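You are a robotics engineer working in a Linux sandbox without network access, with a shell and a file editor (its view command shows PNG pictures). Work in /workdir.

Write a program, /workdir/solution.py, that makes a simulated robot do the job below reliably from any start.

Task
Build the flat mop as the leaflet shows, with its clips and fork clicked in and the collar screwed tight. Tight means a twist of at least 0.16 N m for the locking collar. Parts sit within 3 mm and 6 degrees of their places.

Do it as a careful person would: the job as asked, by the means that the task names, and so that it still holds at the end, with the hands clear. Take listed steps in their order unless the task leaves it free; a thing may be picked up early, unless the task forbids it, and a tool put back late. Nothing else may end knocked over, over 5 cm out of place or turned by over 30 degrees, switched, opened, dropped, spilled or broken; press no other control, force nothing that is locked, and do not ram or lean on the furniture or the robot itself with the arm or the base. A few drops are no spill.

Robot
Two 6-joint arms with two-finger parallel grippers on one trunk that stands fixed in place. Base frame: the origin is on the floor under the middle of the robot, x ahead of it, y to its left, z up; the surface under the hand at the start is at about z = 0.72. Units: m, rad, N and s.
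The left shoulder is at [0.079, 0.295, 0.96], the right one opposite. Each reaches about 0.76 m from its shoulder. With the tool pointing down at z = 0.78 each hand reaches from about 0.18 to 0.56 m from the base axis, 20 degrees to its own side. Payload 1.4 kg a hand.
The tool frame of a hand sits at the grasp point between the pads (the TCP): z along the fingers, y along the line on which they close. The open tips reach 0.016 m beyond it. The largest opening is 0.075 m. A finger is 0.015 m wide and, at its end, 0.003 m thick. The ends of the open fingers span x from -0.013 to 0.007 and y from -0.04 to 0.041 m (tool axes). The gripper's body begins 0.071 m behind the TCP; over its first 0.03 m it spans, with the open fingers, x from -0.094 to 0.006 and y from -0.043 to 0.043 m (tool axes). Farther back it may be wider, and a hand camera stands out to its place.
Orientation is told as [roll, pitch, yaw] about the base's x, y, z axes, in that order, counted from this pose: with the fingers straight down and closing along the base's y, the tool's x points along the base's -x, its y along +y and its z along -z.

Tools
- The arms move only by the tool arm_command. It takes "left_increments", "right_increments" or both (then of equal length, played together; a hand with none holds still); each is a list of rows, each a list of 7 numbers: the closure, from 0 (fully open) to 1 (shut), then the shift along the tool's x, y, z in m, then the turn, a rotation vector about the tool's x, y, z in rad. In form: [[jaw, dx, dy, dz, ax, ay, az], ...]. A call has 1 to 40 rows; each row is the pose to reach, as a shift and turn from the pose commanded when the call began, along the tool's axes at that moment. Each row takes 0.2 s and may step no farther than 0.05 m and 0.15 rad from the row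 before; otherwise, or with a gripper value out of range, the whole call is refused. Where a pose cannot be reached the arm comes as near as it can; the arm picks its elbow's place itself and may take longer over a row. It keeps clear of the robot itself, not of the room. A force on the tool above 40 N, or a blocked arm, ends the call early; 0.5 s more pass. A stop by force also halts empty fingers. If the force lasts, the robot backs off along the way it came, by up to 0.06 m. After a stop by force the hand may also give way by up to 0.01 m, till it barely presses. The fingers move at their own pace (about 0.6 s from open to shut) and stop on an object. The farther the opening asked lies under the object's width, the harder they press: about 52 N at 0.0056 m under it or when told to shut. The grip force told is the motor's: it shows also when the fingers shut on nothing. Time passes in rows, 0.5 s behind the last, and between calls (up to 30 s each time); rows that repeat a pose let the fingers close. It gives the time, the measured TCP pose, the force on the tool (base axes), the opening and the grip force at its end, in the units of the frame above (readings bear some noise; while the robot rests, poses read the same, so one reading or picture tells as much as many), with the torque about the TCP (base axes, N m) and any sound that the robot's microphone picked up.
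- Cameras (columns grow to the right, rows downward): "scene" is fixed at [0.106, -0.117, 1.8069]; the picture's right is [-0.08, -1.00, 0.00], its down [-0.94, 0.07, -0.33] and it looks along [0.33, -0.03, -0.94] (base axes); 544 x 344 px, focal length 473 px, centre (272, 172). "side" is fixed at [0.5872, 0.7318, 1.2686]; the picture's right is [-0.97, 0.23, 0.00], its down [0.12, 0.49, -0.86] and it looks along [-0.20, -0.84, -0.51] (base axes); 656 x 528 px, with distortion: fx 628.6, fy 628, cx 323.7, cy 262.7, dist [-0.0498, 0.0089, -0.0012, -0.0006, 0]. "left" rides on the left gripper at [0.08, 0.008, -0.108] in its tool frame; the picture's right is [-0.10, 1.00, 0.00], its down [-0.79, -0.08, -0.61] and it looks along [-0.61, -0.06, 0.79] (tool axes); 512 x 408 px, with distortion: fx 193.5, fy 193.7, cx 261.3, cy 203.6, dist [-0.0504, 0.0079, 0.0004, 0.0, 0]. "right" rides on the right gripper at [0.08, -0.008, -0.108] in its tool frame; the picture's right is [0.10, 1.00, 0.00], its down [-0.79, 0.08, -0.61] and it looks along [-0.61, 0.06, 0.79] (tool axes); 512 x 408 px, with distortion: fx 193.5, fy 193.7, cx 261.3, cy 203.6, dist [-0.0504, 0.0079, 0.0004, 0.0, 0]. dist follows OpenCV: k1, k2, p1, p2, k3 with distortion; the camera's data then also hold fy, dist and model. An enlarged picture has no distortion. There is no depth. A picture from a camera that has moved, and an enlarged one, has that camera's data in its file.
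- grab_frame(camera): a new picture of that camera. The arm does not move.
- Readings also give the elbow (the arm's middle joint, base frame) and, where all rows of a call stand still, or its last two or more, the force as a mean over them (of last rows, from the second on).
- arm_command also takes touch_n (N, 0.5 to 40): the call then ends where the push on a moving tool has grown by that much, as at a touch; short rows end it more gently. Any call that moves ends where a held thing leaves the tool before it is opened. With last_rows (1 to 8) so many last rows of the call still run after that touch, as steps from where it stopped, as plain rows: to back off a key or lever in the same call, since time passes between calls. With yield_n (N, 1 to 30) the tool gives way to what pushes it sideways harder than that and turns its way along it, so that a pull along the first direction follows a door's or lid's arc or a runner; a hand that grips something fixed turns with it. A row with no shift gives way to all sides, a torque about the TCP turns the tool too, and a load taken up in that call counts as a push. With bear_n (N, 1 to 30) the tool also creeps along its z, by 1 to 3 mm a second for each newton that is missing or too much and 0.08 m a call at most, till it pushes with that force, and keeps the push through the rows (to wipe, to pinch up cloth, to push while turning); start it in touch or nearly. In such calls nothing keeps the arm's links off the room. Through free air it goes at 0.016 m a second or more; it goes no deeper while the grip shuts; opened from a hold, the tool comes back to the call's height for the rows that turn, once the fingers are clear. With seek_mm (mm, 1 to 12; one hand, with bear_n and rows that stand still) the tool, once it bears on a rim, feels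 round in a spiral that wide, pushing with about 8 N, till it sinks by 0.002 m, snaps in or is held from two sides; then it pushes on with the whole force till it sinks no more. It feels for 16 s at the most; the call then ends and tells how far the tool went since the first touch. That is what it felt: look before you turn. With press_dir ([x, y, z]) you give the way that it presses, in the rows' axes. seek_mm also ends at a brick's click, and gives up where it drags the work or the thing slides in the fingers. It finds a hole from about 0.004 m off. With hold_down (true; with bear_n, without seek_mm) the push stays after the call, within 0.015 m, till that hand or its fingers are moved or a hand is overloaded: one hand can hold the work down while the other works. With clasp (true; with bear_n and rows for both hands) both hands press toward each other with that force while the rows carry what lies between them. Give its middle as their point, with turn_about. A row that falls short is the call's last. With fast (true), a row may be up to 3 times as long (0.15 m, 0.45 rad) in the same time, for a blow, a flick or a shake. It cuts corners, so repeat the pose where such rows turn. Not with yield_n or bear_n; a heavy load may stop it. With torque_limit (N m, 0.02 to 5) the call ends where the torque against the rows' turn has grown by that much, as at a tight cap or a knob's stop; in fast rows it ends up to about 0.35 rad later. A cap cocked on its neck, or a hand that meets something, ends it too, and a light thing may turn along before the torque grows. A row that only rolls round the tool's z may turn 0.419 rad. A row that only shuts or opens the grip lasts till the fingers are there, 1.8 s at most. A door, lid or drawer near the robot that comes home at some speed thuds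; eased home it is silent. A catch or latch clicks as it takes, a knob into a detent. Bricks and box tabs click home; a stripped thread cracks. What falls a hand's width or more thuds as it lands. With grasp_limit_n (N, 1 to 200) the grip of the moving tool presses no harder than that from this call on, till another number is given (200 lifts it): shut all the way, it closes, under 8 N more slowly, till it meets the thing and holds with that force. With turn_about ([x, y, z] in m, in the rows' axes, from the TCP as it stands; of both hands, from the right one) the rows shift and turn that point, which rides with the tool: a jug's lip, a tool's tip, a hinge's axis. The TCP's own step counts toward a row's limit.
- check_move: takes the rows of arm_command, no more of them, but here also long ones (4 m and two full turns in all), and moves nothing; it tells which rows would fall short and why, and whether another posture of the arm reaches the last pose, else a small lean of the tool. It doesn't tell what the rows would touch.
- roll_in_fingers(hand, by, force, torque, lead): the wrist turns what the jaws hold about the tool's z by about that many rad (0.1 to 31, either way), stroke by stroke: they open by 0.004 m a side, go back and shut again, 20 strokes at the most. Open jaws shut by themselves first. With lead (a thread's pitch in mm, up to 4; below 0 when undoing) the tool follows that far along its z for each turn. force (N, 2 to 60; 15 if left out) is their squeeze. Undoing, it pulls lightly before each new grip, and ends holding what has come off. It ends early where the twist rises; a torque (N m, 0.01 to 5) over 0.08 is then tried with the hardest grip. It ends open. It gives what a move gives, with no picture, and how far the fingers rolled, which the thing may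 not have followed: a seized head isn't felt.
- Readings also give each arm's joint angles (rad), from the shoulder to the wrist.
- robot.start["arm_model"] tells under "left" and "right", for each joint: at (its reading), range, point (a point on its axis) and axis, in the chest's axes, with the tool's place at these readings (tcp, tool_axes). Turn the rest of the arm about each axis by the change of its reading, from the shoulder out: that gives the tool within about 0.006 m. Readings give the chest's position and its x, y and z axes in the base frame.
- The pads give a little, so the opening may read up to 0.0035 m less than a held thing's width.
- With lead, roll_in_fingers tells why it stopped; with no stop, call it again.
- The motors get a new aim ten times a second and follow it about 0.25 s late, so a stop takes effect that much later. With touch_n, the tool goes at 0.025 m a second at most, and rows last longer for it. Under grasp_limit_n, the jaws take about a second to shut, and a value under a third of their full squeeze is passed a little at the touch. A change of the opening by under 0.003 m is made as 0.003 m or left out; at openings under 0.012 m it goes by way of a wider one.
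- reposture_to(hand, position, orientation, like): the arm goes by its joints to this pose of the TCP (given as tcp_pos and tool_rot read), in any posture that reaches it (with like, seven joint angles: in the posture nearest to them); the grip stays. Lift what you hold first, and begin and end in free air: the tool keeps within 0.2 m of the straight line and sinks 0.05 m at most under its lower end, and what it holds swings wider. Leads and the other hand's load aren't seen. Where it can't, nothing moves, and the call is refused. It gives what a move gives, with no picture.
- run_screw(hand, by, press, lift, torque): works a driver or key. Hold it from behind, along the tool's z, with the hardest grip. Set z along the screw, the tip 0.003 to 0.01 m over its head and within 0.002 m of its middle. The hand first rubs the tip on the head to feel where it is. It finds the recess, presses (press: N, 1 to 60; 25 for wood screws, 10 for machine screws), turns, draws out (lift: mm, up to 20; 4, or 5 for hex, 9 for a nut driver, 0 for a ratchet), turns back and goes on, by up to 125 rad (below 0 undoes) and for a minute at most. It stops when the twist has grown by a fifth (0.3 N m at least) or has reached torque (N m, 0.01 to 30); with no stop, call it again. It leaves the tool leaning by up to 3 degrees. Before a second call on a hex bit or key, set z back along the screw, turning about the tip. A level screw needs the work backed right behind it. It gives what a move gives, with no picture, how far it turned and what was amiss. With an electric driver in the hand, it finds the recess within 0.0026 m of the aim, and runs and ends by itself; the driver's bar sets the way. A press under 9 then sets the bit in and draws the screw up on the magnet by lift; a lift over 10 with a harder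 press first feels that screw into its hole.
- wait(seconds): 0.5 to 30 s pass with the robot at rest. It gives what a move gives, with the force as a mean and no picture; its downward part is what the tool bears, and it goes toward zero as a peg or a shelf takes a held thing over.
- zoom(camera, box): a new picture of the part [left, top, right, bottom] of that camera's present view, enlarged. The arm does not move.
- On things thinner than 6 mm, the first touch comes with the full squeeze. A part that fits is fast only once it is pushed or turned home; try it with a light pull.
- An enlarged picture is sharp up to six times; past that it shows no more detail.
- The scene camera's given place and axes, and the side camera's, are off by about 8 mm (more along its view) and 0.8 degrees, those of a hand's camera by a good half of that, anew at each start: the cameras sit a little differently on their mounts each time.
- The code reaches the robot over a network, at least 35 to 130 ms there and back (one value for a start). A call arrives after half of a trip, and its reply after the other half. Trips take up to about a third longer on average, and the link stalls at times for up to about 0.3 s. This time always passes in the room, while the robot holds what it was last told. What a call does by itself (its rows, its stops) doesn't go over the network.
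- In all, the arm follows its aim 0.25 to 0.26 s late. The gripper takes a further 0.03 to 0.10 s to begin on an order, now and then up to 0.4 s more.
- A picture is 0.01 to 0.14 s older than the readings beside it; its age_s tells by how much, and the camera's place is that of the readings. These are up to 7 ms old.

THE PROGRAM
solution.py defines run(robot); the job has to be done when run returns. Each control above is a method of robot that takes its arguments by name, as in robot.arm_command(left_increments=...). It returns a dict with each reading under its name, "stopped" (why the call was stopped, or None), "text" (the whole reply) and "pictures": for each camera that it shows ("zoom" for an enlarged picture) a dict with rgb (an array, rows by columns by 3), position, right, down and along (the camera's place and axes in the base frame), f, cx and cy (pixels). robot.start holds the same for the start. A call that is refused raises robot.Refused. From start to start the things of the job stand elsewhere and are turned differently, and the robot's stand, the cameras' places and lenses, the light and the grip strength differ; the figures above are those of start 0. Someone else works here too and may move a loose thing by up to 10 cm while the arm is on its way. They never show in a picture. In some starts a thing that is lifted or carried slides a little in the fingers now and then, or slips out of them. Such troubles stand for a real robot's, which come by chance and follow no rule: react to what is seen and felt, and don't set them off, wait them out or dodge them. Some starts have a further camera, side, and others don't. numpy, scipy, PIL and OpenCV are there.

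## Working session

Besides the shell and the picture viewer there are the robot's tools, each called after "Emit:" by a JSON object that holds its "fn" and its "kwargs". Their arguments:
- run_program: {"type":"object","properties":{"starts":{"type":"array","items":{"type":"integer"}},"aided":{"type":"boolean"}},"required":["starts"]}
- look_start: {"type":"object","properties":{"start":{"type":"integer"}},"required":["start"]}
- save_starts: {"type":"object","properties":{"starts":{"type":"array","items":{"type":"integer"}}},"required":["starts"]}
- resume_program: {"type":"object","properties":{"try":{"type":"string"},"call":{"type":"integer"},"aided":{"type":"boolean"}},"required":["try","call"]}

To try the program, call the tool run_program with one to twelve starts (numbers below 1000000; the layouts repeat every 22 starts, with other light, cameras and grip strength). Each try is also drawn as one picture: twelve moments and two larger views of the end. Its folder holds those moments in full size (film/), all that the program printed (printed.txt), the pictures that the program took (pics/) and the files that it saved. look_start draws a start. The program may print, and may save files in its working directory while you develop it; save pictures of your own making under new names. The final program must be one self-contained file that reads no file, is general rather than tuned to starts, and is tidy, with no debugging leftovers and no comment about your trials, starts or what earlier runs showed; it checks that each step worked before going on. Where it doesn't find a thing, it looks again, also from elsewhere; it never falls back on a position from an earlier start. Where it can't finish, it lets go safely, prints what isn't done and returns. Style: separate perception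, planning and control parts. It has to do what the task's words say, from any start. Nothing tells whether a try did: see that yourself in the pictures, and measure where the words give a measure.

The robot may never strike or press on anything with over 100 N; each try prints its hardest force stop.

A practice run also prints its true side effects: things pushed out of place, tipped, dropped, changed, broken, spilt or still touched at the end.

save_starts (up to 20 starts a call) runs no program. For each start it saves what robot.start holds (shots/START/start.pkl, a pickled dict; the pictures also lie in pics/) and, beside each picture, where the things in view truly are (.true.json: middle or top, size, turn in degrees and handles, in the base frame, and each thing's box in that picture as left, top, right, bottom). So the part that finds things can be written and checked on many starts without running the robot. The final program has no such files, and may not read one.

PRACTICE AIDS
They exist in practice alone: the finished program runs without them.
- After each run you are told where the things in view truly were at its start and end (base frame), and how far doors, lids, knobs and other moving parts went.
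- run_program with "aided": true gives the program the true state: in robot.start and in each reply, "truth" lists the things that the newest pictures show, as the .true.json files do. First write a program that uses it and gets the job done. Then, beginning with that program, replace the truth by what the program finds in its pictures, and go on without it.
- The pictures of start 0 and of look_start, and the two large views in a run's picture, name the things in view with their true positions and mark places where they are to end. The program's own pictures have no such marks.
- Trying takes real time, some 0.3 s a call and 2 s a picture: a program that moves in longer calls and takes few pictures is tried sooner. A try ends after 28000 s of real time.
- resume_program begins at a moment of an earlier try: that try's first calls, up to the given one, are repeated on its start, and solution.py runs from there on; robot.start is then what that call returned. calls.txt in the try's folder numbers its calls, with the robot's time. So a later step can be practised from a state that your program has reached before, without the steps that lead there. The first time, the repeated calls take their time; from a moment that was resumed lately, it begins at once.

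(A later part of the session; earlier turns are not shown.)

```bash
cd /workdir && cat src/j_fitter.py
```

```text
# =============================================================================
# Control: fitting the parts
# =============================================================================

SNAPPING = CLIP, FORK
HOPS = [mm((0, 0), (1.4, 0), (-1.4, 0)), mm((0, 0), (2.8, 0), (-2.8, 0), (0, 1.3), (0, -1.3)),
        mm((1.4, 1.3), (-1.4, -1.3), (1.4, -1.3), (-1.4, 1.3))]
PIN_HOPS = [[hop] for hop in mm((0, 0), (1.7, 0), (-1.7, 0), (0, 1.2), (0, -1.2), (3.2, 0), (-3.2, 0), (0, 0))]
PIN_LEANS = np.array([0 * Z, Z, -Z, -Y, Y]) * 2.3 * DEG
STRIDE, PIN_WEIGHT = 4 * MM, 2.0
COLLAR_HOPS = [mm((0, 0))] * 3


@dataclass
class Fitting:
    """A part that has been let go in its seat, and whether it has been found to be home."""
    step: Step
    seat: np.ndarray
    secured: bool = False


class Fitter(Worker):
    """Puts parts into their seats."""

    def __init__(self, robot):
        super().__init__(robot)
        self.last = None

    def lacking(self, step, seat):
        """How far the held part still has to go to a seat's pose, by the arm's readings."""
        return (seat - self.arms[self.load.hand].tool @ self.load.pose)[:3, 3] @ seat[:3, :3] @ step.way

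    def advance(self, step, seat, depth, pace=0.003):
        """Moves the held part along its way till it should have entered that deep; gives how deep it has."""
        arm, way = self.arms[self.load.hand], seat[:3, :3] @ step.way
        arm.slide(shift((self.lacking(step, seat) - step.depth + depth) * way) @ arm.tool, pace)
        return step.depth - self.lacking(step, seat)

    def line_up(self, step, visit, tolerance=0.55 * MM):
        """Brings the held part by sight to just before its seat; gives the seat's pose and the approach."""
        arm, before = self.arms[visit.hand], shift(-(step.depth + HOVER) * step.way)
        seat = step.kind.twin_near(self.world.plate @ visit.station.seat, visit.pose)
        tip = step.way * (step.kind.hull.corners @ step.way).max()
        way = seat[:3, :3] @ step.way
        target = shift(-6 * MM * way) @ seat @ before @ inv(self.load.pose)
        self.go(arm.hand, shift(-0.008 * way) @ target)
        approach, planned = Approach(arm, target, way), self.load.gripped
        for attempt in range(5):
            approach.settle(target, 0.45 * MM if attempt else np.inf, apply(self.load.pose, tip))
            close_up = self.check_load(also=[apply(seat @ before, tip) + 0.012 * way])
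            plate = sight_plate(self.cameras, self.world, arm.hand, 0 if attempt else 0.01, [close_up], self.load)
            part = arm.tool @ self.load.pose
            seat = step.kind.twin_near(plate @ visit.station.seat, part)
            target = seat @ before @ inv(self.load.pose)
            miss = apply(inv(seat @ before) @ part, tip) - tip
            aside, lean = np.linalg.norm(np.cross(miss, step.way)), np.linalg.norm(gap(part, seat)[3:])
            note("line", attempt, miss * 1000, gap(part, seat)[3:] / DEG)
            home = step.kind.twin_near(self.world.plate @ visit.station.seat, part) @ inv(self.load.pose)
            if self.load.gripped is not planned and not self.space(arm.hand).admits(home, self.load.width):
                raise Trouble(f"the {step.kind.name} has slid too far in the fingers")
            if aside < tolerance * (1 + attempt / 4) and lean < 1.5 * DEG and abs(miss @ step.way) < 2 * MM:
                break
        return seat, approach

    def line_up_collar(self, step, visit):
        """Brings the collar over the tube, whose top it would hide from there and is so seen from beside it."""
        arm, before = self.arms[visit.hand], shift((step.depth + HOVER) * Z)
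        top = apply(self.world.plate @ TUBE_SEAT, TUBE_LENGTH * Z)
        look = beside(self.space(arm.hand), visit.pose @ before @ inv(self.load.pose), self.load, top)
        self.go(arm.hand, shift(0.01 * Z) @ look)
        approach = Approach(arm, look, -Z)
        approach.settle(look)
        view = self.check_load(also=[top - 0.04 * Z, *around(top, 0.015)])
        plate = self.world.plate
        with suppress(Trouble):
            plate = sight_plate(self.cameras, self.world, arm.hand, 0.01, (), self.load)
        view.camera = self.cameras.pose(arm.hand)
        tube = sight_tube(view, plate @ TUBE_SEAT, Thing(COLLAR, arm.tool @ self.load.pose).solids)
        seat = COLLAR.twin_near(tube @ inv(TUBE_SEAT) @ COLLAR_SEAT, visit.pose)
        target = seat @ before @ inv(self.load.pose)
        arm.slide(shift(0.008 * Z) @ target)
        approach.settle(target, 0.5 * MM)
        return seat, approach

    def probe(self, step, seat, depth=12 * MM):
        """Tries the held part in the opening that it stands before; gives the seat's pose if it goes in that deep."""
        arm, entered = self.arms[self.load.hand], self.advance(step, seat, depth)
        note("IN", step.kind.name, "entered", entered * 1000, "of", depth * 1000, arm.push)
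        if entered < depth - 5 * MM:
            arm.exert(4 * seat[:3, :3] @ step.way, apply(arm.tool, PADS))
            entered = step.depth - self.lacking(step, seat)
            note("  nudged", entered * 1000, arm.push)
        return seat if entered > depth - 6.5 * MM else None

    def centre_collar(self, seat, tolerance):
        """Moves the collar aside till the tube's knob, seen through it, is in its middle."""
        arm, height = self.arms[self.load.hand], apply(seat @ inv(COLLAR_SEAT) @ TUBE_SEAT, TUBE_LENGTH * Z)[2]
        for _ in range(4):
            view = self.check_load()
            lip = apply(arm.tool @ self.load.pose, COLLAR_LIP * Z)
            knob = sight_knob(view, np.r_[lip[:2], height])
            note("  knob", None if knob is None else (knob - lip) * 1000)
            if knob is None or np.linalg.norm((knob - lip)[:2]) < tolerance:
                return
            arm.slide(shift((knob - lip) * (1, 1, 0)) @ arm.tool)

    def probe_collar(self, step, seat):
        """Lowers the collar over the knob and then over the tube's shoulder, on which its lip may land."""
        for depth in mm(14, 28):
            if self.probe(step, seat, depth) is None:
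                return None
            self.centre_collar(seat, 1.2 * MM)
        for _ in range(4):
            self.advance(step, seat, 37 * MM)
            self.centre_collar(seat, 0.6 * MM)
            if self.probe(step, seat, 53 * MM) is not None:
                return seat
            self.arms[self.load.hand].relax()
        return None

    def feed(self, arm, plate, home, way, weight=0.0):
        """Moves the tool along a way to a pose, both in the plate's frame; gives the plate's pose and what is left to go.

        The push grows while the tool lags, and the tool bears down with a weight. The light plate gives way to a
        little more, so each stride is checked by sight.
        """
        force, start, lefts = 0.0, plate, [np.inf, np.inf, (home - inv(plate) @ arm.tool)[:3, 3] @ way]
        while 0 < lefts[-1] < lefts[-3] - STRIDE / 2 and force < 3 and np.linalg.norm(gap(start, plate)[:3]) < 0.012:
            ahead, before = plate[:3, :3] @ way, arm.tool
            arm.exert(force * ahead - weight * Z, apply(before, PADS), plate @ shift((STRIDE - lefts[-1]) * way) @ home)
            self.world.calibration.loosen_plate(3 * MM)
            with suppress(Trouble):
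                plate = sight_plate(self.cameras, self.world, arm.hand, 0.012, (), self.load)
            lefts.append((home - inv(plate) @ arm.tool)[:3, 3] @ way)
            note("FEED", force, "left", lefts[-1] * 1000, "slid", gap(start, plate)[:3] @ ahead * 1000, arm.push @ plate[:3, :3], gap(home, inv(plate) @ arm.tool)[[1, 2, 4, 5]] * (1000, 1000, 1 / DEG, 1 / DEG))
            force = max(force + 1 - gap(before, arm.tool)[:3] @ ahead / STRIDE, 0)
        return plate, lefts[-1]

    def probe_pin(self, step, seat):
        """Feeds the pin through the holes, leaning it another way if it misses the far one, or else out again.

        Gives the seat if it stays in. Once past the first rim it bears down: if it lifts the plate, it takes it along.
        """
        arm = self.arms[self.load.hand]
        on_plate = min(step.seats, key=lambda T: np.linalg.norm(gap(self.world.plate @ T, seat)))
        way, home = on_plate[:3, :3] @ step.way, shift(self.lacking(step, seat) * step.way) @ inv(seat) @ arm.tool
        plate, left = self.feed(arm, seat @ inv(on_plate), shift((5 * MM - step.depth) * way) @ on_plate @ home, way)
        for lean in PIN_LEANS:
            leaning = on_plate @ turn(lean)
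            plate, left = self.feed(arm, plate, leaning @ home, leaning[:3, :3] @ step.way, PIN_WEIGHT)
            if left < 4 * MM:
                return plate @ on_plate
            arm.relax()
            if left > 15 * MM:
                break
            note("lean after", lean / DEG)
            plate, _ = self.feed(arm, plate, shift(-(left + 6 * MM) * way) @ on_plate @ home, -way, PIN_WEIGHT)
        plate, left = self.feed(arm, plate, shift(-(step.depth + HOVER) * way) @ on_plate @ home, -way, PIN_WEIGHT)
        return plate @ on_plate if left > 10 * MM else None

    def enter(self, step, visit):
        """Feels for the opening: a part that lands on the rim is lifted and tried a little aside. Gives the seat."""
        arm = self.arms[visit.hand]
        probe = {PIN: self.probe_pin, COLLAR: self.probe_collar}.get(step.kind, self.probe)
        for hops in {PIN: PIN_HOPS, COLLAR: COLLAR_HOPS}.get(step.kind, HOPS):
            seat, approach = (self.line_up_collar if step.kind is COLLAR else self.line_up)(step, visit)
            start = arm.tool
            across = start[:3, 1] * np.copysign(1, start[:3, 1] @ seat[:3, 1])
            sideways = np.c_[unit(np.cross(across, approach.way)), across]
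            for hop in hops:
                if hop.any():
                    note("hop", hop * 1000)
                    approach.settle(shift(sideways @ hop) @ start, 0.5 * MM)
                with arm.way_back():
                    entered = probe(step, seat)
                if entered is not None:
                    return entered
                arm.relax()
                arm.slide(shift(-0.004 * approach.way) @ start, 0.004)
            self.world.calibration.loosen_plate(2 * MM)
        raise Trouble(f"the {step.kind.name} does not go in")

    def lower_socket(self, step, seat):
        """Lowers the socket to the fork's floor, past the low walls on which it may land."""
        arm = self.arms[self.load.hand]
        start, lacks = arm.tool, []
        for aside in mm(0, 2.5, -2.5, 4.5, -4.5, 0):
            if lacks:
                arm.slide(shift(aside * seat[:3, 1]) @ start, 0.003)
            self.advance(step, seat, step.depth + 2 * MM)
            arm.exert(-5 * Z, apply(arm.tool, PADS))
            lacks.append(self.lacking(step, seat))
            note("LACK", aside * 1000, lacks[-1] * 1000, arm.push)
            arm.relax()
            if lacks[-1] < max(2.3 * MM, lacks[0] - 3.5 * MM):
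                break

    def bear(self, arm, point, forces):
        """Presses down harder and harder till there is a click."""
        for force in forces:
            if self.link.latched or not arm.exert(-force * Z, apply(arm.tool, point)):
                break
            note("PRESS", force, apply(arm.tool, point) * 1000, arm.push, self.link.latched)
        arm.relax()

    def press(self, step, seat, short=0.0):
        """Pushes on a part that lies that far short of its seat, with the fingertips or by a pinch; gives the hand."""
        visit = plan_press(self.world, step, seat)
        arm, on_plate = self.arms[visit.hand], inv(self.world.plate) @ visit.tool
        way = visit.pose[:3, :3] @ step.way
        self.park(other_hand(arm.hand))
        arm.open_to(visit.grasp.width)
        self.go(arm.hand, shift(0.025 * Z - (short + 0.015) * way) @ visit.tool)
        approach = Approach(arm, visit.tool, way)
        approach.settle(shift(0.012 * Z - (short + 0.013) * way) @ visit.tool)
        plate = sight_plate(self.cameras, self.world, arm.hand, 0.01)
        approach.settle(shift(-(short + 0.012) * way) @ plate @ on_plate, 1 * MM)
        with arm.way_back(visit.grasp.width):
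            if step is LEVELLING:
                arm.slide(shift(2 * MM * way) @ plate @ on_plate, 0.002)
                arm.exert(2 * way, apply(arm.tool, FINGER_REACH * Z))
                arm.relax()
            elif step.kind is PIN:
                self.feed(arm, plate, shift(2 * MM * way @ plate[:3, :3]) @ on_plate, way @ plate[:3, :3])
                arm.relax()
            else:
                arm.slide(shift(4 * MM * way) @ plate @ on_plate, 0.003)
                arm.open_to(0 if step.kind is SOCKET else visit.grasp.width)
                self.bear(arm, FINGER_REACH * Z, (8, 16, 22, 28, 34))
                arm.open_to(visit.grasp.width)
        arm.slide(shift(-0.025 * way) @ arm.tool, 0.008)
        return arm.hand

    def push_in(self, step, seat):
        """Takes the held part from the opening to the end of its way."""
        arm, way = self.arms[self.load.hand], seat[:3, :3] @ step.way
        if step.kind is SOCKET:
            return self.lower_socket(step, seat)
        if step.kind is not PIN and self.lacking(step, seat) > 2 * MM:
            self.advance(step, seat, *((step.depth - 0.02, 0.005) if step.kind is COLLAR else (step.depth + 2 * MM,)))
        note("LACK", self.lacking(step, seat) * 1000, arm.push)
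        if step.kind in SNAPPING:
            return self.bear(arm, PADS, (9, 14, 18, 22))
        arm.exert((2 if step.kind is PIN else 5) * way, apply(arm.tool, PADS))
        note("LACK", self.lacking(step, seat) * 1000, arm.push, self.link.latched)
        arm.relax()

    def insert(self, step, visit):
        """Takes the held part to its seat, pushes it in and lets it go."""
        arm = self.arms[visit.hand]
        if step.kind in SNAPPING:
            self.link.latched = False
        seat = self.enter(step, visit)
        try:
            self.push_in(step, seat)
        except Trouble as trouble:
            print(f"While the {step.kind.name} went in, {trouble}.")
            arm.relax()
        self.world.built.append((step.kind, visit.station.seat))
        self.last = Fitting(step, visit.station.seat)
        self.let_go()

    def inspect(self, step, seat, hand=None, looks=3):
        """A fitted part's pose in its seat's frame, as a hand sees it from where it is or from elsewhere; or None."""
        world = self.world
        middle = apply(world.plate @ seat, step.kind.middle)
        across = (world.plate @ seat)[:3, :3] @ step.way * (step.kind is PIN)
        for left in reversed(range(looks)):
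            if not hand or abs(unit(middle - self.cameras.pose(hand)[:3, 3]) @ across) > ACROSS:
                hand = self.look_at(middle, (0.16, 0.2, 0.25, 0.3, 0.36, 0.45), across=across)
            world.calibration.loosen_plate(3 * MM)
            try:
                plate = sight_plate(self.cameras, world, hand, 0.02)
            except Trouble:
                if not left:
                    raise
                hand = None
                continue
            corners = apply(plate @ seat, step.kind.hull.corners)
            view = self.cameras.look(hand, np.vstack([around(corner, 0.012) for corner in corners]))
            others = [Thing(kind, plate @ at) for kind, at in [(PLATE, np.eye(4))] + world.built if at is not seat]
            blockers = [solid for thing in others + world.loose + [world.stand] for solid in thing.solids]
            fit = sight_seated(view, step, plate @ seat, blockers)
            _seated(view, step, plate @ seat, fit, blockers)
            if fit.score > 0.35:
                return inv(plate @ seat) @ fit.pose
            hand = None
        return None

    def secure(self, hand=None):
        """Sees to it that the part fitted last is home. One that can't be got there counts as loose again."""
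        world, fitting = self.world, self.last
        step, seat = fitting.step, fitting.seat
        for attempt in range(4):
            clicked = step.kind in SNAPPING and self.link.latched
            off = self.inspect(step, seat, hand, 1 if clicked else 3)
            short = np.inf if off is None else -off[:3, 3] @ step.way
            needs_push = short > 1.8 * MM if step.kind is PIN else step.kind in SNAPPING and not clicked
            if off is None or attempt == 3 or not needs_push:
                break
            hand = self.press(step, seat, max(short, 0))
        no_socket = step.kind is PIN and self.inspect(STEP_OF[SOCKET], SOCKET_SEAT, hand) is None
        fitting.secured = not no_socket and (clicked or short < step.slack)
        if fitting.secured:
            print(f"The {step.kind.name} has clicked in." if clicked else f"The {step.kind.name} is on.")
            return self.refasten() if step.kind in (SOCKET, PIN, TUBE) else None
        self.unfit(step, off)
        if no_socket:
            self.unfit(STEP_OF[SOCKET], None)
        if off is None:
            raise Trouble(f"the {step.kind.name} is not in its seat")
        if no_socket:
            self.pick(plan_pick(world, None, world.loose[-1]), world.loose[-1])
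            raise Trouble("the socket has fallen out of the fork")

    def dress_pin(self):
        """Pushes the pin home if it has crept out, and presses on its head till that turns no further."""
        step, hand, before = STEP_OF[PIN], None, np.inf
        seat = next(at for kind, at in self.world.built if kind is PIN)
        for _ in range(8):
            off = self.inspect(step, seat, hand)
            if off is None:
                raise Trouble("the pin is not in its seat")
            short, roll = -off[0, 3], wrap(rotvec(off[:3, :3])[0], np.pi / 2)
            if short > 1.3 * MM:
                hand, before = self.press(step, seat, short), np.inf
            elif abs(roll) > 8 * DEG or abs(roll - before) > 1.8 * DEG:
                hand, before = self.press(LEVELLING, seat, 3 * MM), roll
            else:
                return
        raise Trouble("the pin does not stay square in its seat")

    def unfit(self, step, off):
        """Counts the part fitted last as loose again; off is its pose in its seat's frame, if that is known."""
        self.last, T = None, self.world.plate @ self.world.built.pop()[1]
        if off is not None:
            out = -(step.depth + off[:3, 3] @ step.way + 0.01) * T[:3, :3] @ step.way
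            self.world.loose.append(Thing(step.kind, T @ off, out=out))

    def refasten(self):
        """If the fork has been heard to come loose, presses it back in through the socket."""
        for _ in range(2):
            if not self.link.latched:
                self.press(STEP_OF[SOCKET], SOCKET_SEAT)
```

```bash
cd /workdir && cat src/i_worker.py src/l_main.py
```

```text
# =============================================================================
# Control: looking around, taking and putting down
# =============================================================================

class Worker:
    """Moves the arms among the things on the table and keeps the world up to date."""

    def __init__(self, robot):
        self.link, calibration = Link(robot), Calibration()
        self.arms = {hand: Arm(self.link, hand, calibration) for hand in HANDS}
        self.cameras, self.world = Cameras(self.link, self.arms), World(calibration)
        self.load = None
        self.unknown, self.mistaken = [], []
        self.looked_from = {hand: [parked(hand)] for hand in HANDS}

    def space(self, hand):
        return Space(hand, self.world.calibration, self.world.obstacles() + self.unknown, self.arms[other_hand(hand)].joints)

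    def cargo(self, hand):
        return self.load.cloud if self.load and self.load.hand == hand else None

    def travel(self, hand, joints):
        arm, space = self.arms[hand], self.space(hand)
        for margin in mm(22, 13, 7):
            route = space.route(arm.joints, joints, arm.width, self.cargo(hand), margin)
            if route is not None:
                return arm.travel(route)
        raise Trouble(f"the {hand} arm finds no free way")

    def park(self, *hands):
        for hand in hands:
            if joint_distance(self.arms[hand].joints, parked(hand)) > 0.03:
                self.travel(hand, parked(hand))

    @contextmanager
    def overlooking(self, hand):
        """Turns a parked hand's camera to the middle of the table for a while."""
        self.travel(hand, parked(hand, 0.3))
        yield
        self.park(hand)

    def go(self, hand, tool):
        self.park(other_hand(hand))
        self.travel(hand, inverse(hand, tool)[0])

    def free_hands(self, point):
        """The hands that hold nothing, the one nearer to a point first."""
        return sorted((hand for hand in HANDS if self.cargo(hand) is None), key=lambda hand: np.linalg.norm(point - ARM_BASE[hand]))

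    def look_at(self, target, distances, hands=None, across=0 * Z):
        """Brings a hand's camera to a target, from a posture unlike the last ones; gives the hand."""
        for direction, hand in itertools.product((across, 0 * Z), hands or self.free_hands(target)):
            self.park(other_hand(hand))
            choices = viewpoints(self.space(hand), target, distances, self.arms[hand].width, direction)
            if choices:
                earlier = self.looked_from[hand]
                earlier.append(max(choices, key=lambda q: min(np.linalg.norm(q - other) for other in earlier[-4:])))
                self.travel(hand, earlier[-1])
                return hand
        raise Trouble("no hand gets a view of the place")

    @contextmanager
    def keeping_high(self):
        """Keeps the arms above the parts, while it is not known where they lie."""
        self.unknown = [box((0.15, -1, 0), (1, 1, TABLE_Z + 0.085))]
        if self.world.stand:
            self.unknown.append(drum(((0.04, 0), (0.04, 0.23)), self.world.stand.pose, 12))
        try:
            yield
        finally:
            self.unknown = []

    def spot_plate(self):
        """Finds the plate with the scene camera, or else with a hand's; gives that camera's name and the pose seen."""
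        for name in ("scene", *self.free_hands(self.world.plate[:3, 3])):
            with self.overlooking(name) if name in HANDS else nullcontext(), suppress(Trouble):
                seen = find_plate(self.cameras, self.world, name)
                self.world.calibration.loosen_plate(0.02, seen)
                return name, seen
        raise Trouble("the plate is not in sight")

    def wake(self):
        """Parks the arms over whatever lies below them, and fits the cameras and the arms to the scene."""
        world, cameras = self.world, self.cameras
        for hand, arm in self.arms.items():
            self.unknown = [box((0.3, -1, 0), (1, 1, min(arm.tool[2, 3] - 0.03, 0.99)))]
            world.wall = min(-0.62, arm.tool[1, 3] - 0.1)
            if arm.width < WIDEST - 2 * MM:
                arm.open_to(WIDEST)
            self.park(hand)
        (finder, seen), mounted = self.spot_plate(), {}
        for hand in HANDS:
            with self.overlooking(hand), suppress(Trouble):
                cameras.balance(hand)
                mounted[hand] = cameras.fit_mount(hand)
                sight_plate(cameras, world, hand, 0.05)
        cameras.align(finder, seen, world.plate)
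        views = cameras.tiles("scene") + [cameras.look("right")]
        world.leaflet = find_leaflet([cameras.look("scene"), views[-1]], world.plate)
        world.stand = next(iter(search(STAND, views, world.built_things(), 1, doubt=6)), None)
        world.wall = right_edge(bare_table(views))
        with self.keeping_high():
            for hand, count in itertools.product(HANDS[::-1], range(4)):
                with suppress(Trouble):
                    self.look_at(world.plate[:3, 3], (0.25, 0.3, 0.36, 0.43, 0.5), [hand])
                    mounted[hand] = mounted[hand] or cameras.fit_mount(hand)
                    sight_plate(cameras, world, hand, 0.03 if count < 2 else 0.012)
            self.park(*HANDS)

    def outlooks(self):
        """Sets of views of the table: from the scene camera first, then from the hands at more and more places."""
        cameras = self.cameras
        views = cameras.tiles("scene")
        self.world.bare = bare_table(views + [cameras.look("right")])
        yield views
        for hand in HANDS[::-1]:
            with self.overlooking(hand):
                views = cameras.tiles(hand)
            yield views
        for y, x in itertools.product((-0.42, -0.12, 0.18), (0.35, 0.6)):
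            with suppress(Trouble):
                with self.keeping_high():
                    hand = self.look_at(np.array([x, y, TABLE_Z]), (0.3, 0.36, 0.43, 0.5))
                yield [cameras.look(hand, table_patch((x - 0.16, x + 0.16), (y - 0.18, y + 0.18)))]

    def relocate_plate(self):
        """Finds the plate anew, wherever it may have got to."""
        finder, seen = self.spot_plate()
        for hand in self.free_hands(seen[:3, 3]):
            with self.overlooking(hand), suppress(Trouble):
                sight_plate(self.cameras, self.world, hand, 0.03)
                break
        self.cameras.align(finder, seen, self.world.plate)

    def survey(self, kinds, fallen=False):
        """Finds the plate, the stand and the loose parts of these kinds, which may have fallen."""
        world = self.world
        self.park(*HANDS)
        world.loose = []
        self.relocate_plate()
        found = {kind: [] for kind in (STAND, TUBE, CLIP, COLLAR, PIN, FORK, SOCKET) if kind in kinds or kind is STAND}
        for views in self.outlooks():
            known = world.built_things() + [world.leaflet] * bool(world.leaflet)
            for kind in found:
                count = max(kinds.count(kind), 1)
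                if kind is TUBE and found[STAND]:
                    found[TUBE] = find_tube(views, found[STAND][0], known, found[TUBE], self.mistaken)
                elif sum(thing.score > GOOD for thing in found[kind]) < count:
                    found[kind] = search(kind, views, known, count, fallen and kind is not STAND, found=found[kind], mistaken=self.mistaken)
                known += [thing for thing in found[kind][:count] if thing.score > FAINT]
            world.stand = next((thing for thing in known if thing.kind is STAND), world.stand)
            world.loose = [thing for thing in known if thing.kind in kinds and thing in found[thing.kind]]
            if found[STAND] and sum(thing.score > GOOD for thing in world.loose) == len(kinds):
                break
        if not world.stand:
            raise Trouble("the stand is not in sight")
        world.wall = min([world.wall] + [thing.hull.low[1] - 0.04 for thing in world.fixtures() + world.loose
                                         if thing.score > GOOD and thing.kind is not LEAFLET])

    def examine(self, thing, across=0 * Z):
        """Measures a loose thing's pose from nearby; gives the view."""
        hand = self.look_at(thing.middle, (0.17, 0.21, 0.26, 0.32, 0.4), across=across)
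        return self.measure(thing, hand, 0.025)

    def orient(self, socket):
        """Finds which way an upright socket's cross hole runs, which shows only from the side."""
        evidence, blockers = 0.0, self.world.blockers(socket)
        for _ in range(5):
            view = self.examine(socket, across=Z)
            evidence += hole_shown(socket.pose, view, blockers) - hole_shown(socket.pose @ QUARTER_TURN, view, blockers)
            note("HOLE", evidence, np.abs(unit(apply(inv(socket.pose), view.eye))))
            if abs(evidence) > 1.2:
                break
        if evidence < 0:
            socket.pose = socket.pose @ QUARTER_TURN

    def measure(self, thing, hand, radius):
        try:
            seen, view = sight_thing(self.cameras, self.world, hand, thing, radius)
        except Trouble:
            self.mistaken.append(thing)
            raise
        thing.pose = thing.kind.twin_near(seen, thing.pose)
        return view

    def pick(self, visit, thing):
        """Takes a part as a visit says, after a close look at it; tells whether it lay as the visit supposed."""
        arm, planned = self.arms[visit.hand], thing.pose
        self.park(other_hand(arm.hand))
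        arm.open_to(visit.grasp.width + FINGER_GAP)
        hover = visit.tool @ shift(-STAND_OFF * Z)
        self.go(arm.hand, hover)
        approach = Approach(arm, hover, hover[:3, 2])
        approach.settle(hover)
        self.measure(thing, arm.hand, 0.02)
        tool = thing.pose @ inv(planned) @ visit.tool
        change = gap(visit.tool, tool)
        if np.linalg.norm(change[:3]) > 10 * MM or np.linalg.norm(change[3:]) > 6 * DEG:
            return False
        approach.settle(tool @ shift(-STAND_OFF * Z), 1 * MM)
        with arm.way_back(visit.grasp.width + FINGER_GAP):
            for back, allowed in mm((30, 9), (10, 7), (0, 5.5)):
                arm.slide(tool @ shift(-back * Z), 0.006)
                note("pick miss", gap(tool @ shift(-back * Z), arm.tool)[:3] * 1000)
                if np.linalg.norm(gap(arm.tool, tool @ shift(-back * Z))[:3]) > allowed:
                    raise Trouble(f"the fingers met something on the way to the {thing.kind.name}")
            off = gap(shift(PADS), inv(arm.tool) @ tool @ shift(PADS)) * (1, 0, 1, 0, 1, 0)
            arm.open_to(0)
            if abs(arm.width + 1.5 * MM - visit.grasp.width) > 5 * MM:
                raise Trouble(f"the fingers missed the {thing.kind.name}")
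        self.world.loose.remove(thing)
        in_hand = nudge(shift(PADS), off) @ shift(-PADS) @ inv(visit.grasp.tool)
        self.load = Load(arm.hand, thing.kind, visit.grasp.width, thing.pose, in_hand, in_hand)
        arm.slide(shift(visit.station.out) @ arm.tool, 0.008)
        self.check_load()
        return True

    def holds(self):
        return self.load is not None and abs(self.arms[self.load.hand].width + 1.5 * MM - self.load.width) < 8 * MM

    def check_load(self, also=()):
        """Measures how the part sits in the fingers; gives the view, which also holds the further points."""
        load, arm = self.load, self.arms[self.load.hand]
        if not self.holds():
            raise Trouble(f"the {load.kind.name} has slipped out of the fingers")
        corners = apply(arm.tool @ load.pose, load.kind.hull.corners)
        view = self.cameras.look(load.hand, np.vstack([around(point, 0.012) for point in (*corners, *also)]))
        self.load = sight_load(view, arm.tool, load, self.world.blockers())
        return view

    def let_go(self):
        """Opens the fingers and draws them back."""
        load, self.load = self.load, None
        arm = self.arms[load.hand]
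        arm.open_to(load.width + FINGER_GAP * 0.8)
        arm.slide(arm.tool @ shift(-STAND_OFF * Z), 0.008)

    def put_down(self, visit):
        """Sets the held part down at a station on the way, and looks where it has come to lie."""
        arm = self.arms[visit.hand]
        self.go(arm.hand, shift(visit.station.out) @ visit.tool)
        with suppress(Trouble):
            self.check_load()
        tool = visit.pose @ inv(self.load.pose)
        Approach(arm, tool, -Z).settle(shift(0.01 * Z) @ tool, 2 * MM)
        arm.slide(shift(-3 * MM * Z) @ tool, 0.002)
        note("down", gap(tool, arm.tool)[:3] * 1000, arm.push)
        arm.relax()
        thing = Thing(self.load.kind, self.load.kind.twin_near(visit.station.pose, visit.pose))
        self.let_go()
        self.world.loose.append(thing)
        self.measure(thing, arm.hand, 0.01)
def note(*a): pass
# =============================================================================
# Control: the whole job
# =============================================================================

MOST_TROUBLES = 10


class Builder(Fitter):
    """Works through the leaflet's steps, and takes up again what went wrong."""

    def __init__(self, robot):
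        super().__init__(robot)
        self.awake = self.tight = self.done = False

    def missing(self):
        """The kinds of the parts that should lie loose."""
        kinds = [step.kind for step in STEPS[len(self.world.built):]]
        if self.load:
            kinds.remove(self.load.kind)
        return kinds

    @staticmethod
    def purpose(step, kind, T):
        """The step, if a part that lies so is to be taken for it. A socket that has fallen is first stood up."""
        return step if kind is step.kind and (kind is not SOCKET or T[2, 2] > 0.9) else None

    def choose(self, step):
        """The visit that takes the next part for a step, or else one that is in its way; and that part."""
        world = self.world
        things = sorted((thing for thing in world.loose if thing.kind is step.kind), key=lambda thing: -thing.score)
        if not things:
            raise Trouble(f"no {step.kind.name} is in sight")
        if self.purpose(step, SOCKET, things[0].pose):
            self.orient(things[0])
        fallen = step.kind is not FORK and things[0].pose[2, 2] < 0.7
        for closely, thing in itertools.product((False, True)[int(fallen):], things):
            if closely:
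                self.examine(thing)
            with suppress(Trouble):
                return plan_pick(world, self.purpose(step, thing.kind, thing.pose), thing), thing
        other = plan_clearing(world, self.purpose(step, things[0].kind, things[0].pose), things[0])
        return plan_pick(world, None, other), other

    def bring(self, step):
        """Brings a part to its seat, with as many new grips as that needs."""
        for _ in range(12):
            if self.load is None and not self.pick(*self.choose(step)):
                continue
            visit = plan_place(self.world, self.purpose(step, self.load.kind, self.load.lay), self.load)
            if visit.station.seat is not None:
                checkpoint(self, "holding")
                self.insert(step, visit)
                return self.secure(visit.hand)
            self.put_down(visit)
        raise Trouble(f"the {step.kind.name} does not get to its seat")

    def proceed(self):
        """Does the next thing that is due."""
        if not self.awake:
            self.wake()
            self.awake = True
            self.survey(self.missing())
        elif self.last and not self.last.secured:
            self.secure()
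        elif len(self.world.built) < len(STEPS):
            checkpoint(self, f"step {len(self.world.built)}")
            self.bring(STEPS[len(self.world.built)])
        elif not self.tight:
            checkpoint(self, "screw")
            Screwing(self).run()
            self.tight = True
        else:
            self.review()
            self.park(*HANDS)
            self.done = True
            print("Done." if self.link.latched else "Not done: click the fork in")

    def review(self):
        """Makes sure that the collar has gone down its thread, and makes good what screwing it has worked loose."""
        off = self.inspect(STEP_OF[COLLAR], COLLAR_SEAT)
        if off is None or off[2, 3] > 3.5 * MM:
            self.tight = False
            raise Trouble("the collar is not down")
        checkpoint(self, "review")
        self.refasten()
        self.dress_pin()

    def recover(self):
        """Looks at everything anew. A part that gives trouble twice is put down, to be taken afresh.

        If that is the pin, the socket may be at fault and is fitted anew.
        """
        if not self.holds():
            self.load = None
        if not self.awake:
            return
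        self.survey(self.missing(), fallen=True)
        if self.last and self.last.step.kind is SOCKET:
            self.last.secured = False
        if self.load:
            self.load.troubles += 1
            kind = self.load.kind
            if self.load.troubles > 1 and kind is not TUBE:
                self.put_down(plan_place(self.world, None, self.load))
                if kind is PIN and self.world.built[-1][0] is SOCKET:
                    self.unfit(STEP_OF[SOCKET], np.eye(4))

    def build(self):
        troubles, troubled = [], False
        while not self.done:
            try:
                if troubled:
                    self.recover()
                troubled = False
                self.proceed()
            except (Trouble, ValueError, LookupError) as trouble:
                print(f"Trouble: {trouble}.")
                note("TROUBLE", trouble, "" if isinstance(trouble, Trouble) else traceback.format_exc()[-900:])
                checkpoint(self, "trouble")
                troubled = True
                troubles.append(len(self.world.built))
                if troubles.count(troubles[-1]) >= MOST_TROUBLES:
                    return self.give_up()

    def give_up(self):
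        """Puts down what a hand holds, parks the arms and tells what is not done."""
        for _ in range(3):
            with suppress(Trouble):
                if self.holds():
                    self.put_down(plan_place(self.world, None, self.load))
        for hand in HANDS:
            with suppress(Trouble):
                self.park(hand)
        left = [f"fit the {step.kind.name}" for step in STEPS[len(self.world.built):]]
        print("Not done:", ", ".join(left + ["tighten the collar"] * (not self.tight) + ["set the pin square"]))


def run(robot):
    Builder(robot).build()
```

```bash
cd /workdir && cat tools/lg.sh; tools/lg.sh 054_start44 350 432 | cut -c1-220 | head -170
```

```text
#!/bin/bash
# log lines of run $1 from call $2 to $3 (pattern to drop: $4)
awk -v a=$2 -v b=$3 '{n=$1; gsub(/\[/,"",n); if ($1 ~ /^\[/) c=n+0; if (c>=a && c<=b) print}' /workdir/runs/$1/log.txt | sed "s,head pan.*1.042.,,; s,. stops so far: [0-9]*. the hardest at [0-9]* N,," | grep -v "${4:-settle\|cmd .*| $\|CHECKPOINT\|PRINT}" | sed 's/ [0-9]*s\]/]/; s/  */ /g; s/\[ /[/g; s/ \]/]/g' | cut -c1-${5:-175}
[351] plate 0.83 0.87 n124 err [2.7 0.7 0.5] true [0.461, -0.092, 0.729] yaw -88.0 tilt 0 yaw 91.8
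[351] fused [-0. -0.01 -0.09] [-0.06 -0.03 0.] of [0.01 -0.05 -0.48]
[351] FEED 0.816 left 31.608 slid 0.681 [2.14 1.33 -1.2] [-0.86 -1.92 1.08 -0.73]
[355] plate 0.79 0.76 n193 err [2.6 1. 0.4] true [0.461, -0.092, 0.729] yaw -88.0 tilt 0 yaw 91.6
[355] fused [-0.03 0. -0.04] [-0.02 0.14 -0.03] of [-0.01 -0.03 -0.29]
[356] SEATED pin [-0.75 -0.27 0.09 -8.05 -0.23 1.6] 0.081 err [1.9 31.5 4.] true [0.462, -0.133, 0.758] yaw -87.0 tilt 15
[358] plate 0.77 0.93 n221 err [4.5 -0.7 0.6] true [0.461, -0.092, 0.729] yaw -88.0 tilt 0 yaw 91.3
[358] fused [0.03 -0. -0.12] [0.09 0.19 0.04] of [-0.09 0.12 -0.61]
[359] SEATED pin [-19.09 0.83 -0.55 -44.48 -0.41 -1.76] 0.414 err [3.7 30.1 4.3] true [0.462, -0.133, 0.758] yaw -87.0 tilt 15
[362] lead [3.71 12.78 -14.51 0.33 6.94 3.76] run [-1. -1. 1. 1. -1. -1.] q [0.15 0.65 1.82 0.43 -0.55 -1.09] [2.92 0.92 -2.]
[363] plate 0.85 0.86 n143 err [3.3 -0.1 0.3] true [0.461, -0.092, 0.729] yaw -88.0 tilt 0 yaw 91.8
[363] fused [0.05 -0.05 -0.05] [-0.05 0.07 -0.04] of [0.51 -0.22 -0.24]
[367] lead [2.96 8. -6.41 -0.24 4.84 0.97] run [-1. -1. 1. 1. -1. -1.] q [0.16 0.68 1.83 0.39 -0.56 -1.1] [1.55 0.61 -1.71]
[369] plate 0.79 0.85 n124 err [3.2 0.4 0.1] true [0.461, -0.092, 0.729] yaw -88.0 tilt 0 yaw 91.8
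[369] fused [-0. -0.04 -0.05] [-0.05 -0.01 -0.] of [0.06 -0.11 -0.14]
[369] FEED 0.000 left 31.826 slid 0.496 [0.63 -2.12 -0.8] [-0.72 -0.14 0.22 -0.4]
[371] plate 0.85 0.88 n123 err [3. 0.8 0.2] true [0.461, -0.092, 0.729] yaw -88.0 tilt 0 yaw 91.9
[371] fused [-0.01 -0.02 -0.06] [-0.05 -0.06 0.] of [0.01 -0.08 -0.23]
[371] FEED 0.627 left 31.271 slid 0.984 [0.38 -0.62 -1.9] [-0.96 -0.63 0.72 -0.5]
[375] plate 0.81 0.86 n177 err [2.9 0.2 1.1] true [0.461, -0.092, 0.729] yaw -88.0 tilt 0 yaw 91.6
[375] fused [0.09 0.05 -0.13] [0.03 0.11 0.05] of [0.15 0.12 -0.99]
[376] SEATED pin [-28.71 0.34 -0.64 -25.04 0.2 0.35] 0.198 err [1.1 29.9 4.7] true [0.463, -0.132, 0.758] yaw -87.0 tilt 19
[378] plate 0.84 0.87 n203 err [3.8 -0.3 0.9] true [0.461, -0.092, 0.729] yaw -88.0 tilt 0 yaw 91.6
[378] fused [0.01 0.04 -0.11] [0.01 0.21 0.01] of [-0.04 0.11 -0.91]
[379] SEATED pin [-33.12 1.49 -0.74 -46.13 -0.58 -2.42] 0.640 err [2. 29.4 4.6] true [0.463, -0.132, 0.758] yaw -87.0 tilt 19
[382] lead [4.53 10.03 -13.61 2.29 7.91 2.35] run [-1. -1. 1. 1. -1. -1.] q [0.12 0.65 1.82 0.46 -0.56 -1.14] [2.63 0.93 -1.26]
[383] plate 0.90 0.90 n131 err [3.2 -0.3 -0.] true [0.461, -0.092, 0.729] yaw -88.0 tilt 0 yaw 91.8
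[383] fused [0.04 -0.01 -0.01] [-0.02 0.06 -0.02] of [0.26 0.08 0.02]
[386] lead [2.87 8.65 -5.88 -1.45 5.27 5.09] run [-1. -1. 1. 1. -1. -1.] q [0.12 0.68 1.83 0.42 -0.56 -1.14] [0.37 0.87 -1.69]
[388] plate 0.89 0.92 n121 err [3.3 -0.3 -0.1] true [0.461, -0.092, 0.729] yaw -88.0 tilt 0 yaw 91.7
[388] fused [-0. 0.03 0.05] [0.04 -0.05 0.] of [0.01 0.04 0.13]
[388] FEED 0.000 left 43.611 slid 0.132 [0.16 -1.21 -0.8] [-1.5 -0.13 -0.16 0.22]
[390] plate 0.84 0.86 n123 err [3. -0.3 0.2] true [0.461, -0.092, 0.729] yaw -88.0 tilt 0 yaw 91.7
[390] fused [0. 0.01 -0.02] [-0.01 -0.02 -0.] of [0.03 0.02 -0.19]
[390] FEED 0 left 39.516 slid 0.045 [0.7 -0.12 -0.1] [-0.78 -0.68 -0.09 -0.16]
[392] plate 0.85 0.90 n125 err [3.3 0.1 -0.1] true [0.461, -0.092, 0.729] yaw -88.0 tilt 0 yaw 91.7
[392] fused [0. -0. 0.01] [0. 0.03 0.] of [-0.01 -0.03 0.08]
[392] FEED 0.008 left 35.149 slid 0.420 [0.11 0.4 0.9] [-0.52 -0.6 -0.03 -0.21]
[394] plate 0.87 0.79 n126 err [3.1 -0. 0.2] true [0.461, -0.092, 0.729] yaw -88.0 tilt 0 yaw 91.8
[394] fused [-0. 0.02 -0.01] [0. -0.04 -0.] of [0.01 0.03 -0.16]
[394] FEED 0 left 32.168 slid 0.378 [1.1 -0.03 -0.2] [-0.47 -0.73 0.06 -0.32]
[396] plate 0.86 0.89 n126 err [3.1 0.3 0.2] true [0.461, -0.092, 0.729] yaw -88.0 tilt 0 yaw 91.7
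[396] fused [-0.01 -0. -0.04] [-0.03 -0.02 0.] of [-0.01 -0.02 -0.21]
[396] FEED 0.266 left 31.932 slid 0.610 [1.47 -0.94 -0.3] [-0.66 -1.16 0.71 -0.69]
[398] plate 0.82 0.86 n123 err [3.1 0.9 0.2] true [0.461, -0.092, 0.729] yaw -88.0 tilt 0 yaw 91.8
[398] fused [-0. -0. -0.04] [-0.02 -0.05 -0.] of [-0. -0.05 -0.23]
[398] FEED 1.158 left 31.364 slid 1.223 [1.43 1.05 -0.4] [-1.6 -0.78 0.77 -0.64]
[402] plate 0.76 0.92 n182 err [1.9 -0.2 0.7] true [0.461, -0.092, 0.729] yaw -88.0 tilt 0 yaw 91.7
[402] fused [0. 0. -0.01] [0.29 -0.02 -0.] of [0.09 0.07 -0.69]
[403] SEATED pin [-14.98 -0.65 0.08 -2.6 -0.09 -0.44] 0.290 err [0.3 29.6 4.5] true [0.463, -0.132, 0.758] yaw -87.0 tilt 24
[406] plate 0.79 0.76 n191 err [2.8 1.6 0.] true [0.461, -0.092, 0.729] yaw -88.0 tilt 0 yaw 91.6
[406] fused [-0.08 0. -0.01] [-0.02 0.16 -0.03] of [-0.14 -0.11 -0.01]
[407] SEATED pin [-22.08 0.5 -1.13 -3.33 1.03 -0.05] 0.138 err [0.9 31.1 3.8] true [0.463, -0.132, 0.758] yaw -87.0 tilt 24
[409] plate 0.73 0.91 n240 err [3.1 -0.4 0.3] true [0.461, -0.092, 0.729] yaw -88.0 tilt 0 yaw 91.2
[409] fused [0.04 -0.04 -0.08] [0.18 -0.09 0.06] of [0.02 0.07 -0.32]
[410] SEATED pin [-19.27 0.52 -0.16 -47.78 0.62 -1.67] 0.371 err [1.5 29.5 4.1] true [0.463, -0.132, 0.758] yaw -87.0 tilt 24
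[411] plate 0.71 0.90 n240 err [3.2 -0.4 0.4] true [0.461, -0.092, 0.729] yaw -88.0 tilt 0 yaw 91.3
[411] fused [0.04 -0.04 -0.08] [0.15 -0.07 0.05] of [0.05 -0.05 -0.4]
[412] SEATED socket [-1.42 0.49 -0.42 0.61 2.36 0.74] 0.876 err [3.4 -1.1 -1.4] true [0.461, -0.091, 0.784] yaw 92.0 tilt 3
[414] thing 0.99 0.92 n66 pin err [8.3 1.9 -1.6] true [0.463, -0.132, 0.758] yaw -87.0 tilt 24 yaw 93.2
[414] plan r24,r-37,r0,r0 cost 7.329 at [0.47 -0.16 0.77] spare 158
[417] lead [1.2 8. -11.82 1.32 -3.64 0.34] run [-1. -1. 1. 1. 1. -1.] q [0.27 0.47 1.91 0.37 -0.09 0.28] [2.54 1.83 0.08]
[418] thing 0.99 0.90 n98 pin err [3.6 0. 0.2] true [0.463, -0.132, 0.758] yaw -87.0 tilt 24 yaw 93.9
[419] lead [0.23 8.4 -11.96 2. -5.33 2.22] run [-1. -1. 1. 1. 1. -1.] q [0.29 0.38 2.07 0.21 -0.04 0.29] [2.37 1.8 -0.01]
[420] pick miss [-0.45 0.11 0.27]
[421] pick miss [0.75 0.46 0.03]
[422] pick miss [-0.46 -0.19 0.21]
[425] slid? 0.495 0.646 [-0.98 -0.08 3.42] 1.998
[425] load 0.58 0.77 n81 [0.68 -0.12 0.65 -0.28 0.1 0.35] err [5.3 -3.1 -0.1] true [0.463, -0.155, 0.757] yaw -85.0 tilt 24
[425] plan r-37,r0,r0 cost 3.059 at [0.36 -0.21 0.74] spare 131
[426] cmd right 27 {} F [-1.1 -1.4 6.4] T [0.03 0.23 -0.09] w 23.0 | heard: pop
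[427] slid? 0.291 0.384 [2.06 -0.2 -2.54] -3.246
[427] slid? 0.291 0.457 [0.45 -0.1 1.23] -7.176
[427] load 0.53 0.76 n91 [0.45 -0.1 1.23 -1.26 -7.18 2.34] err [2.6 -2.1 -3.1] true [0.331, -0.227, 0.77] yaw -2.0 tilt 87
[430] TROUBLE something holds up the right hand 
```

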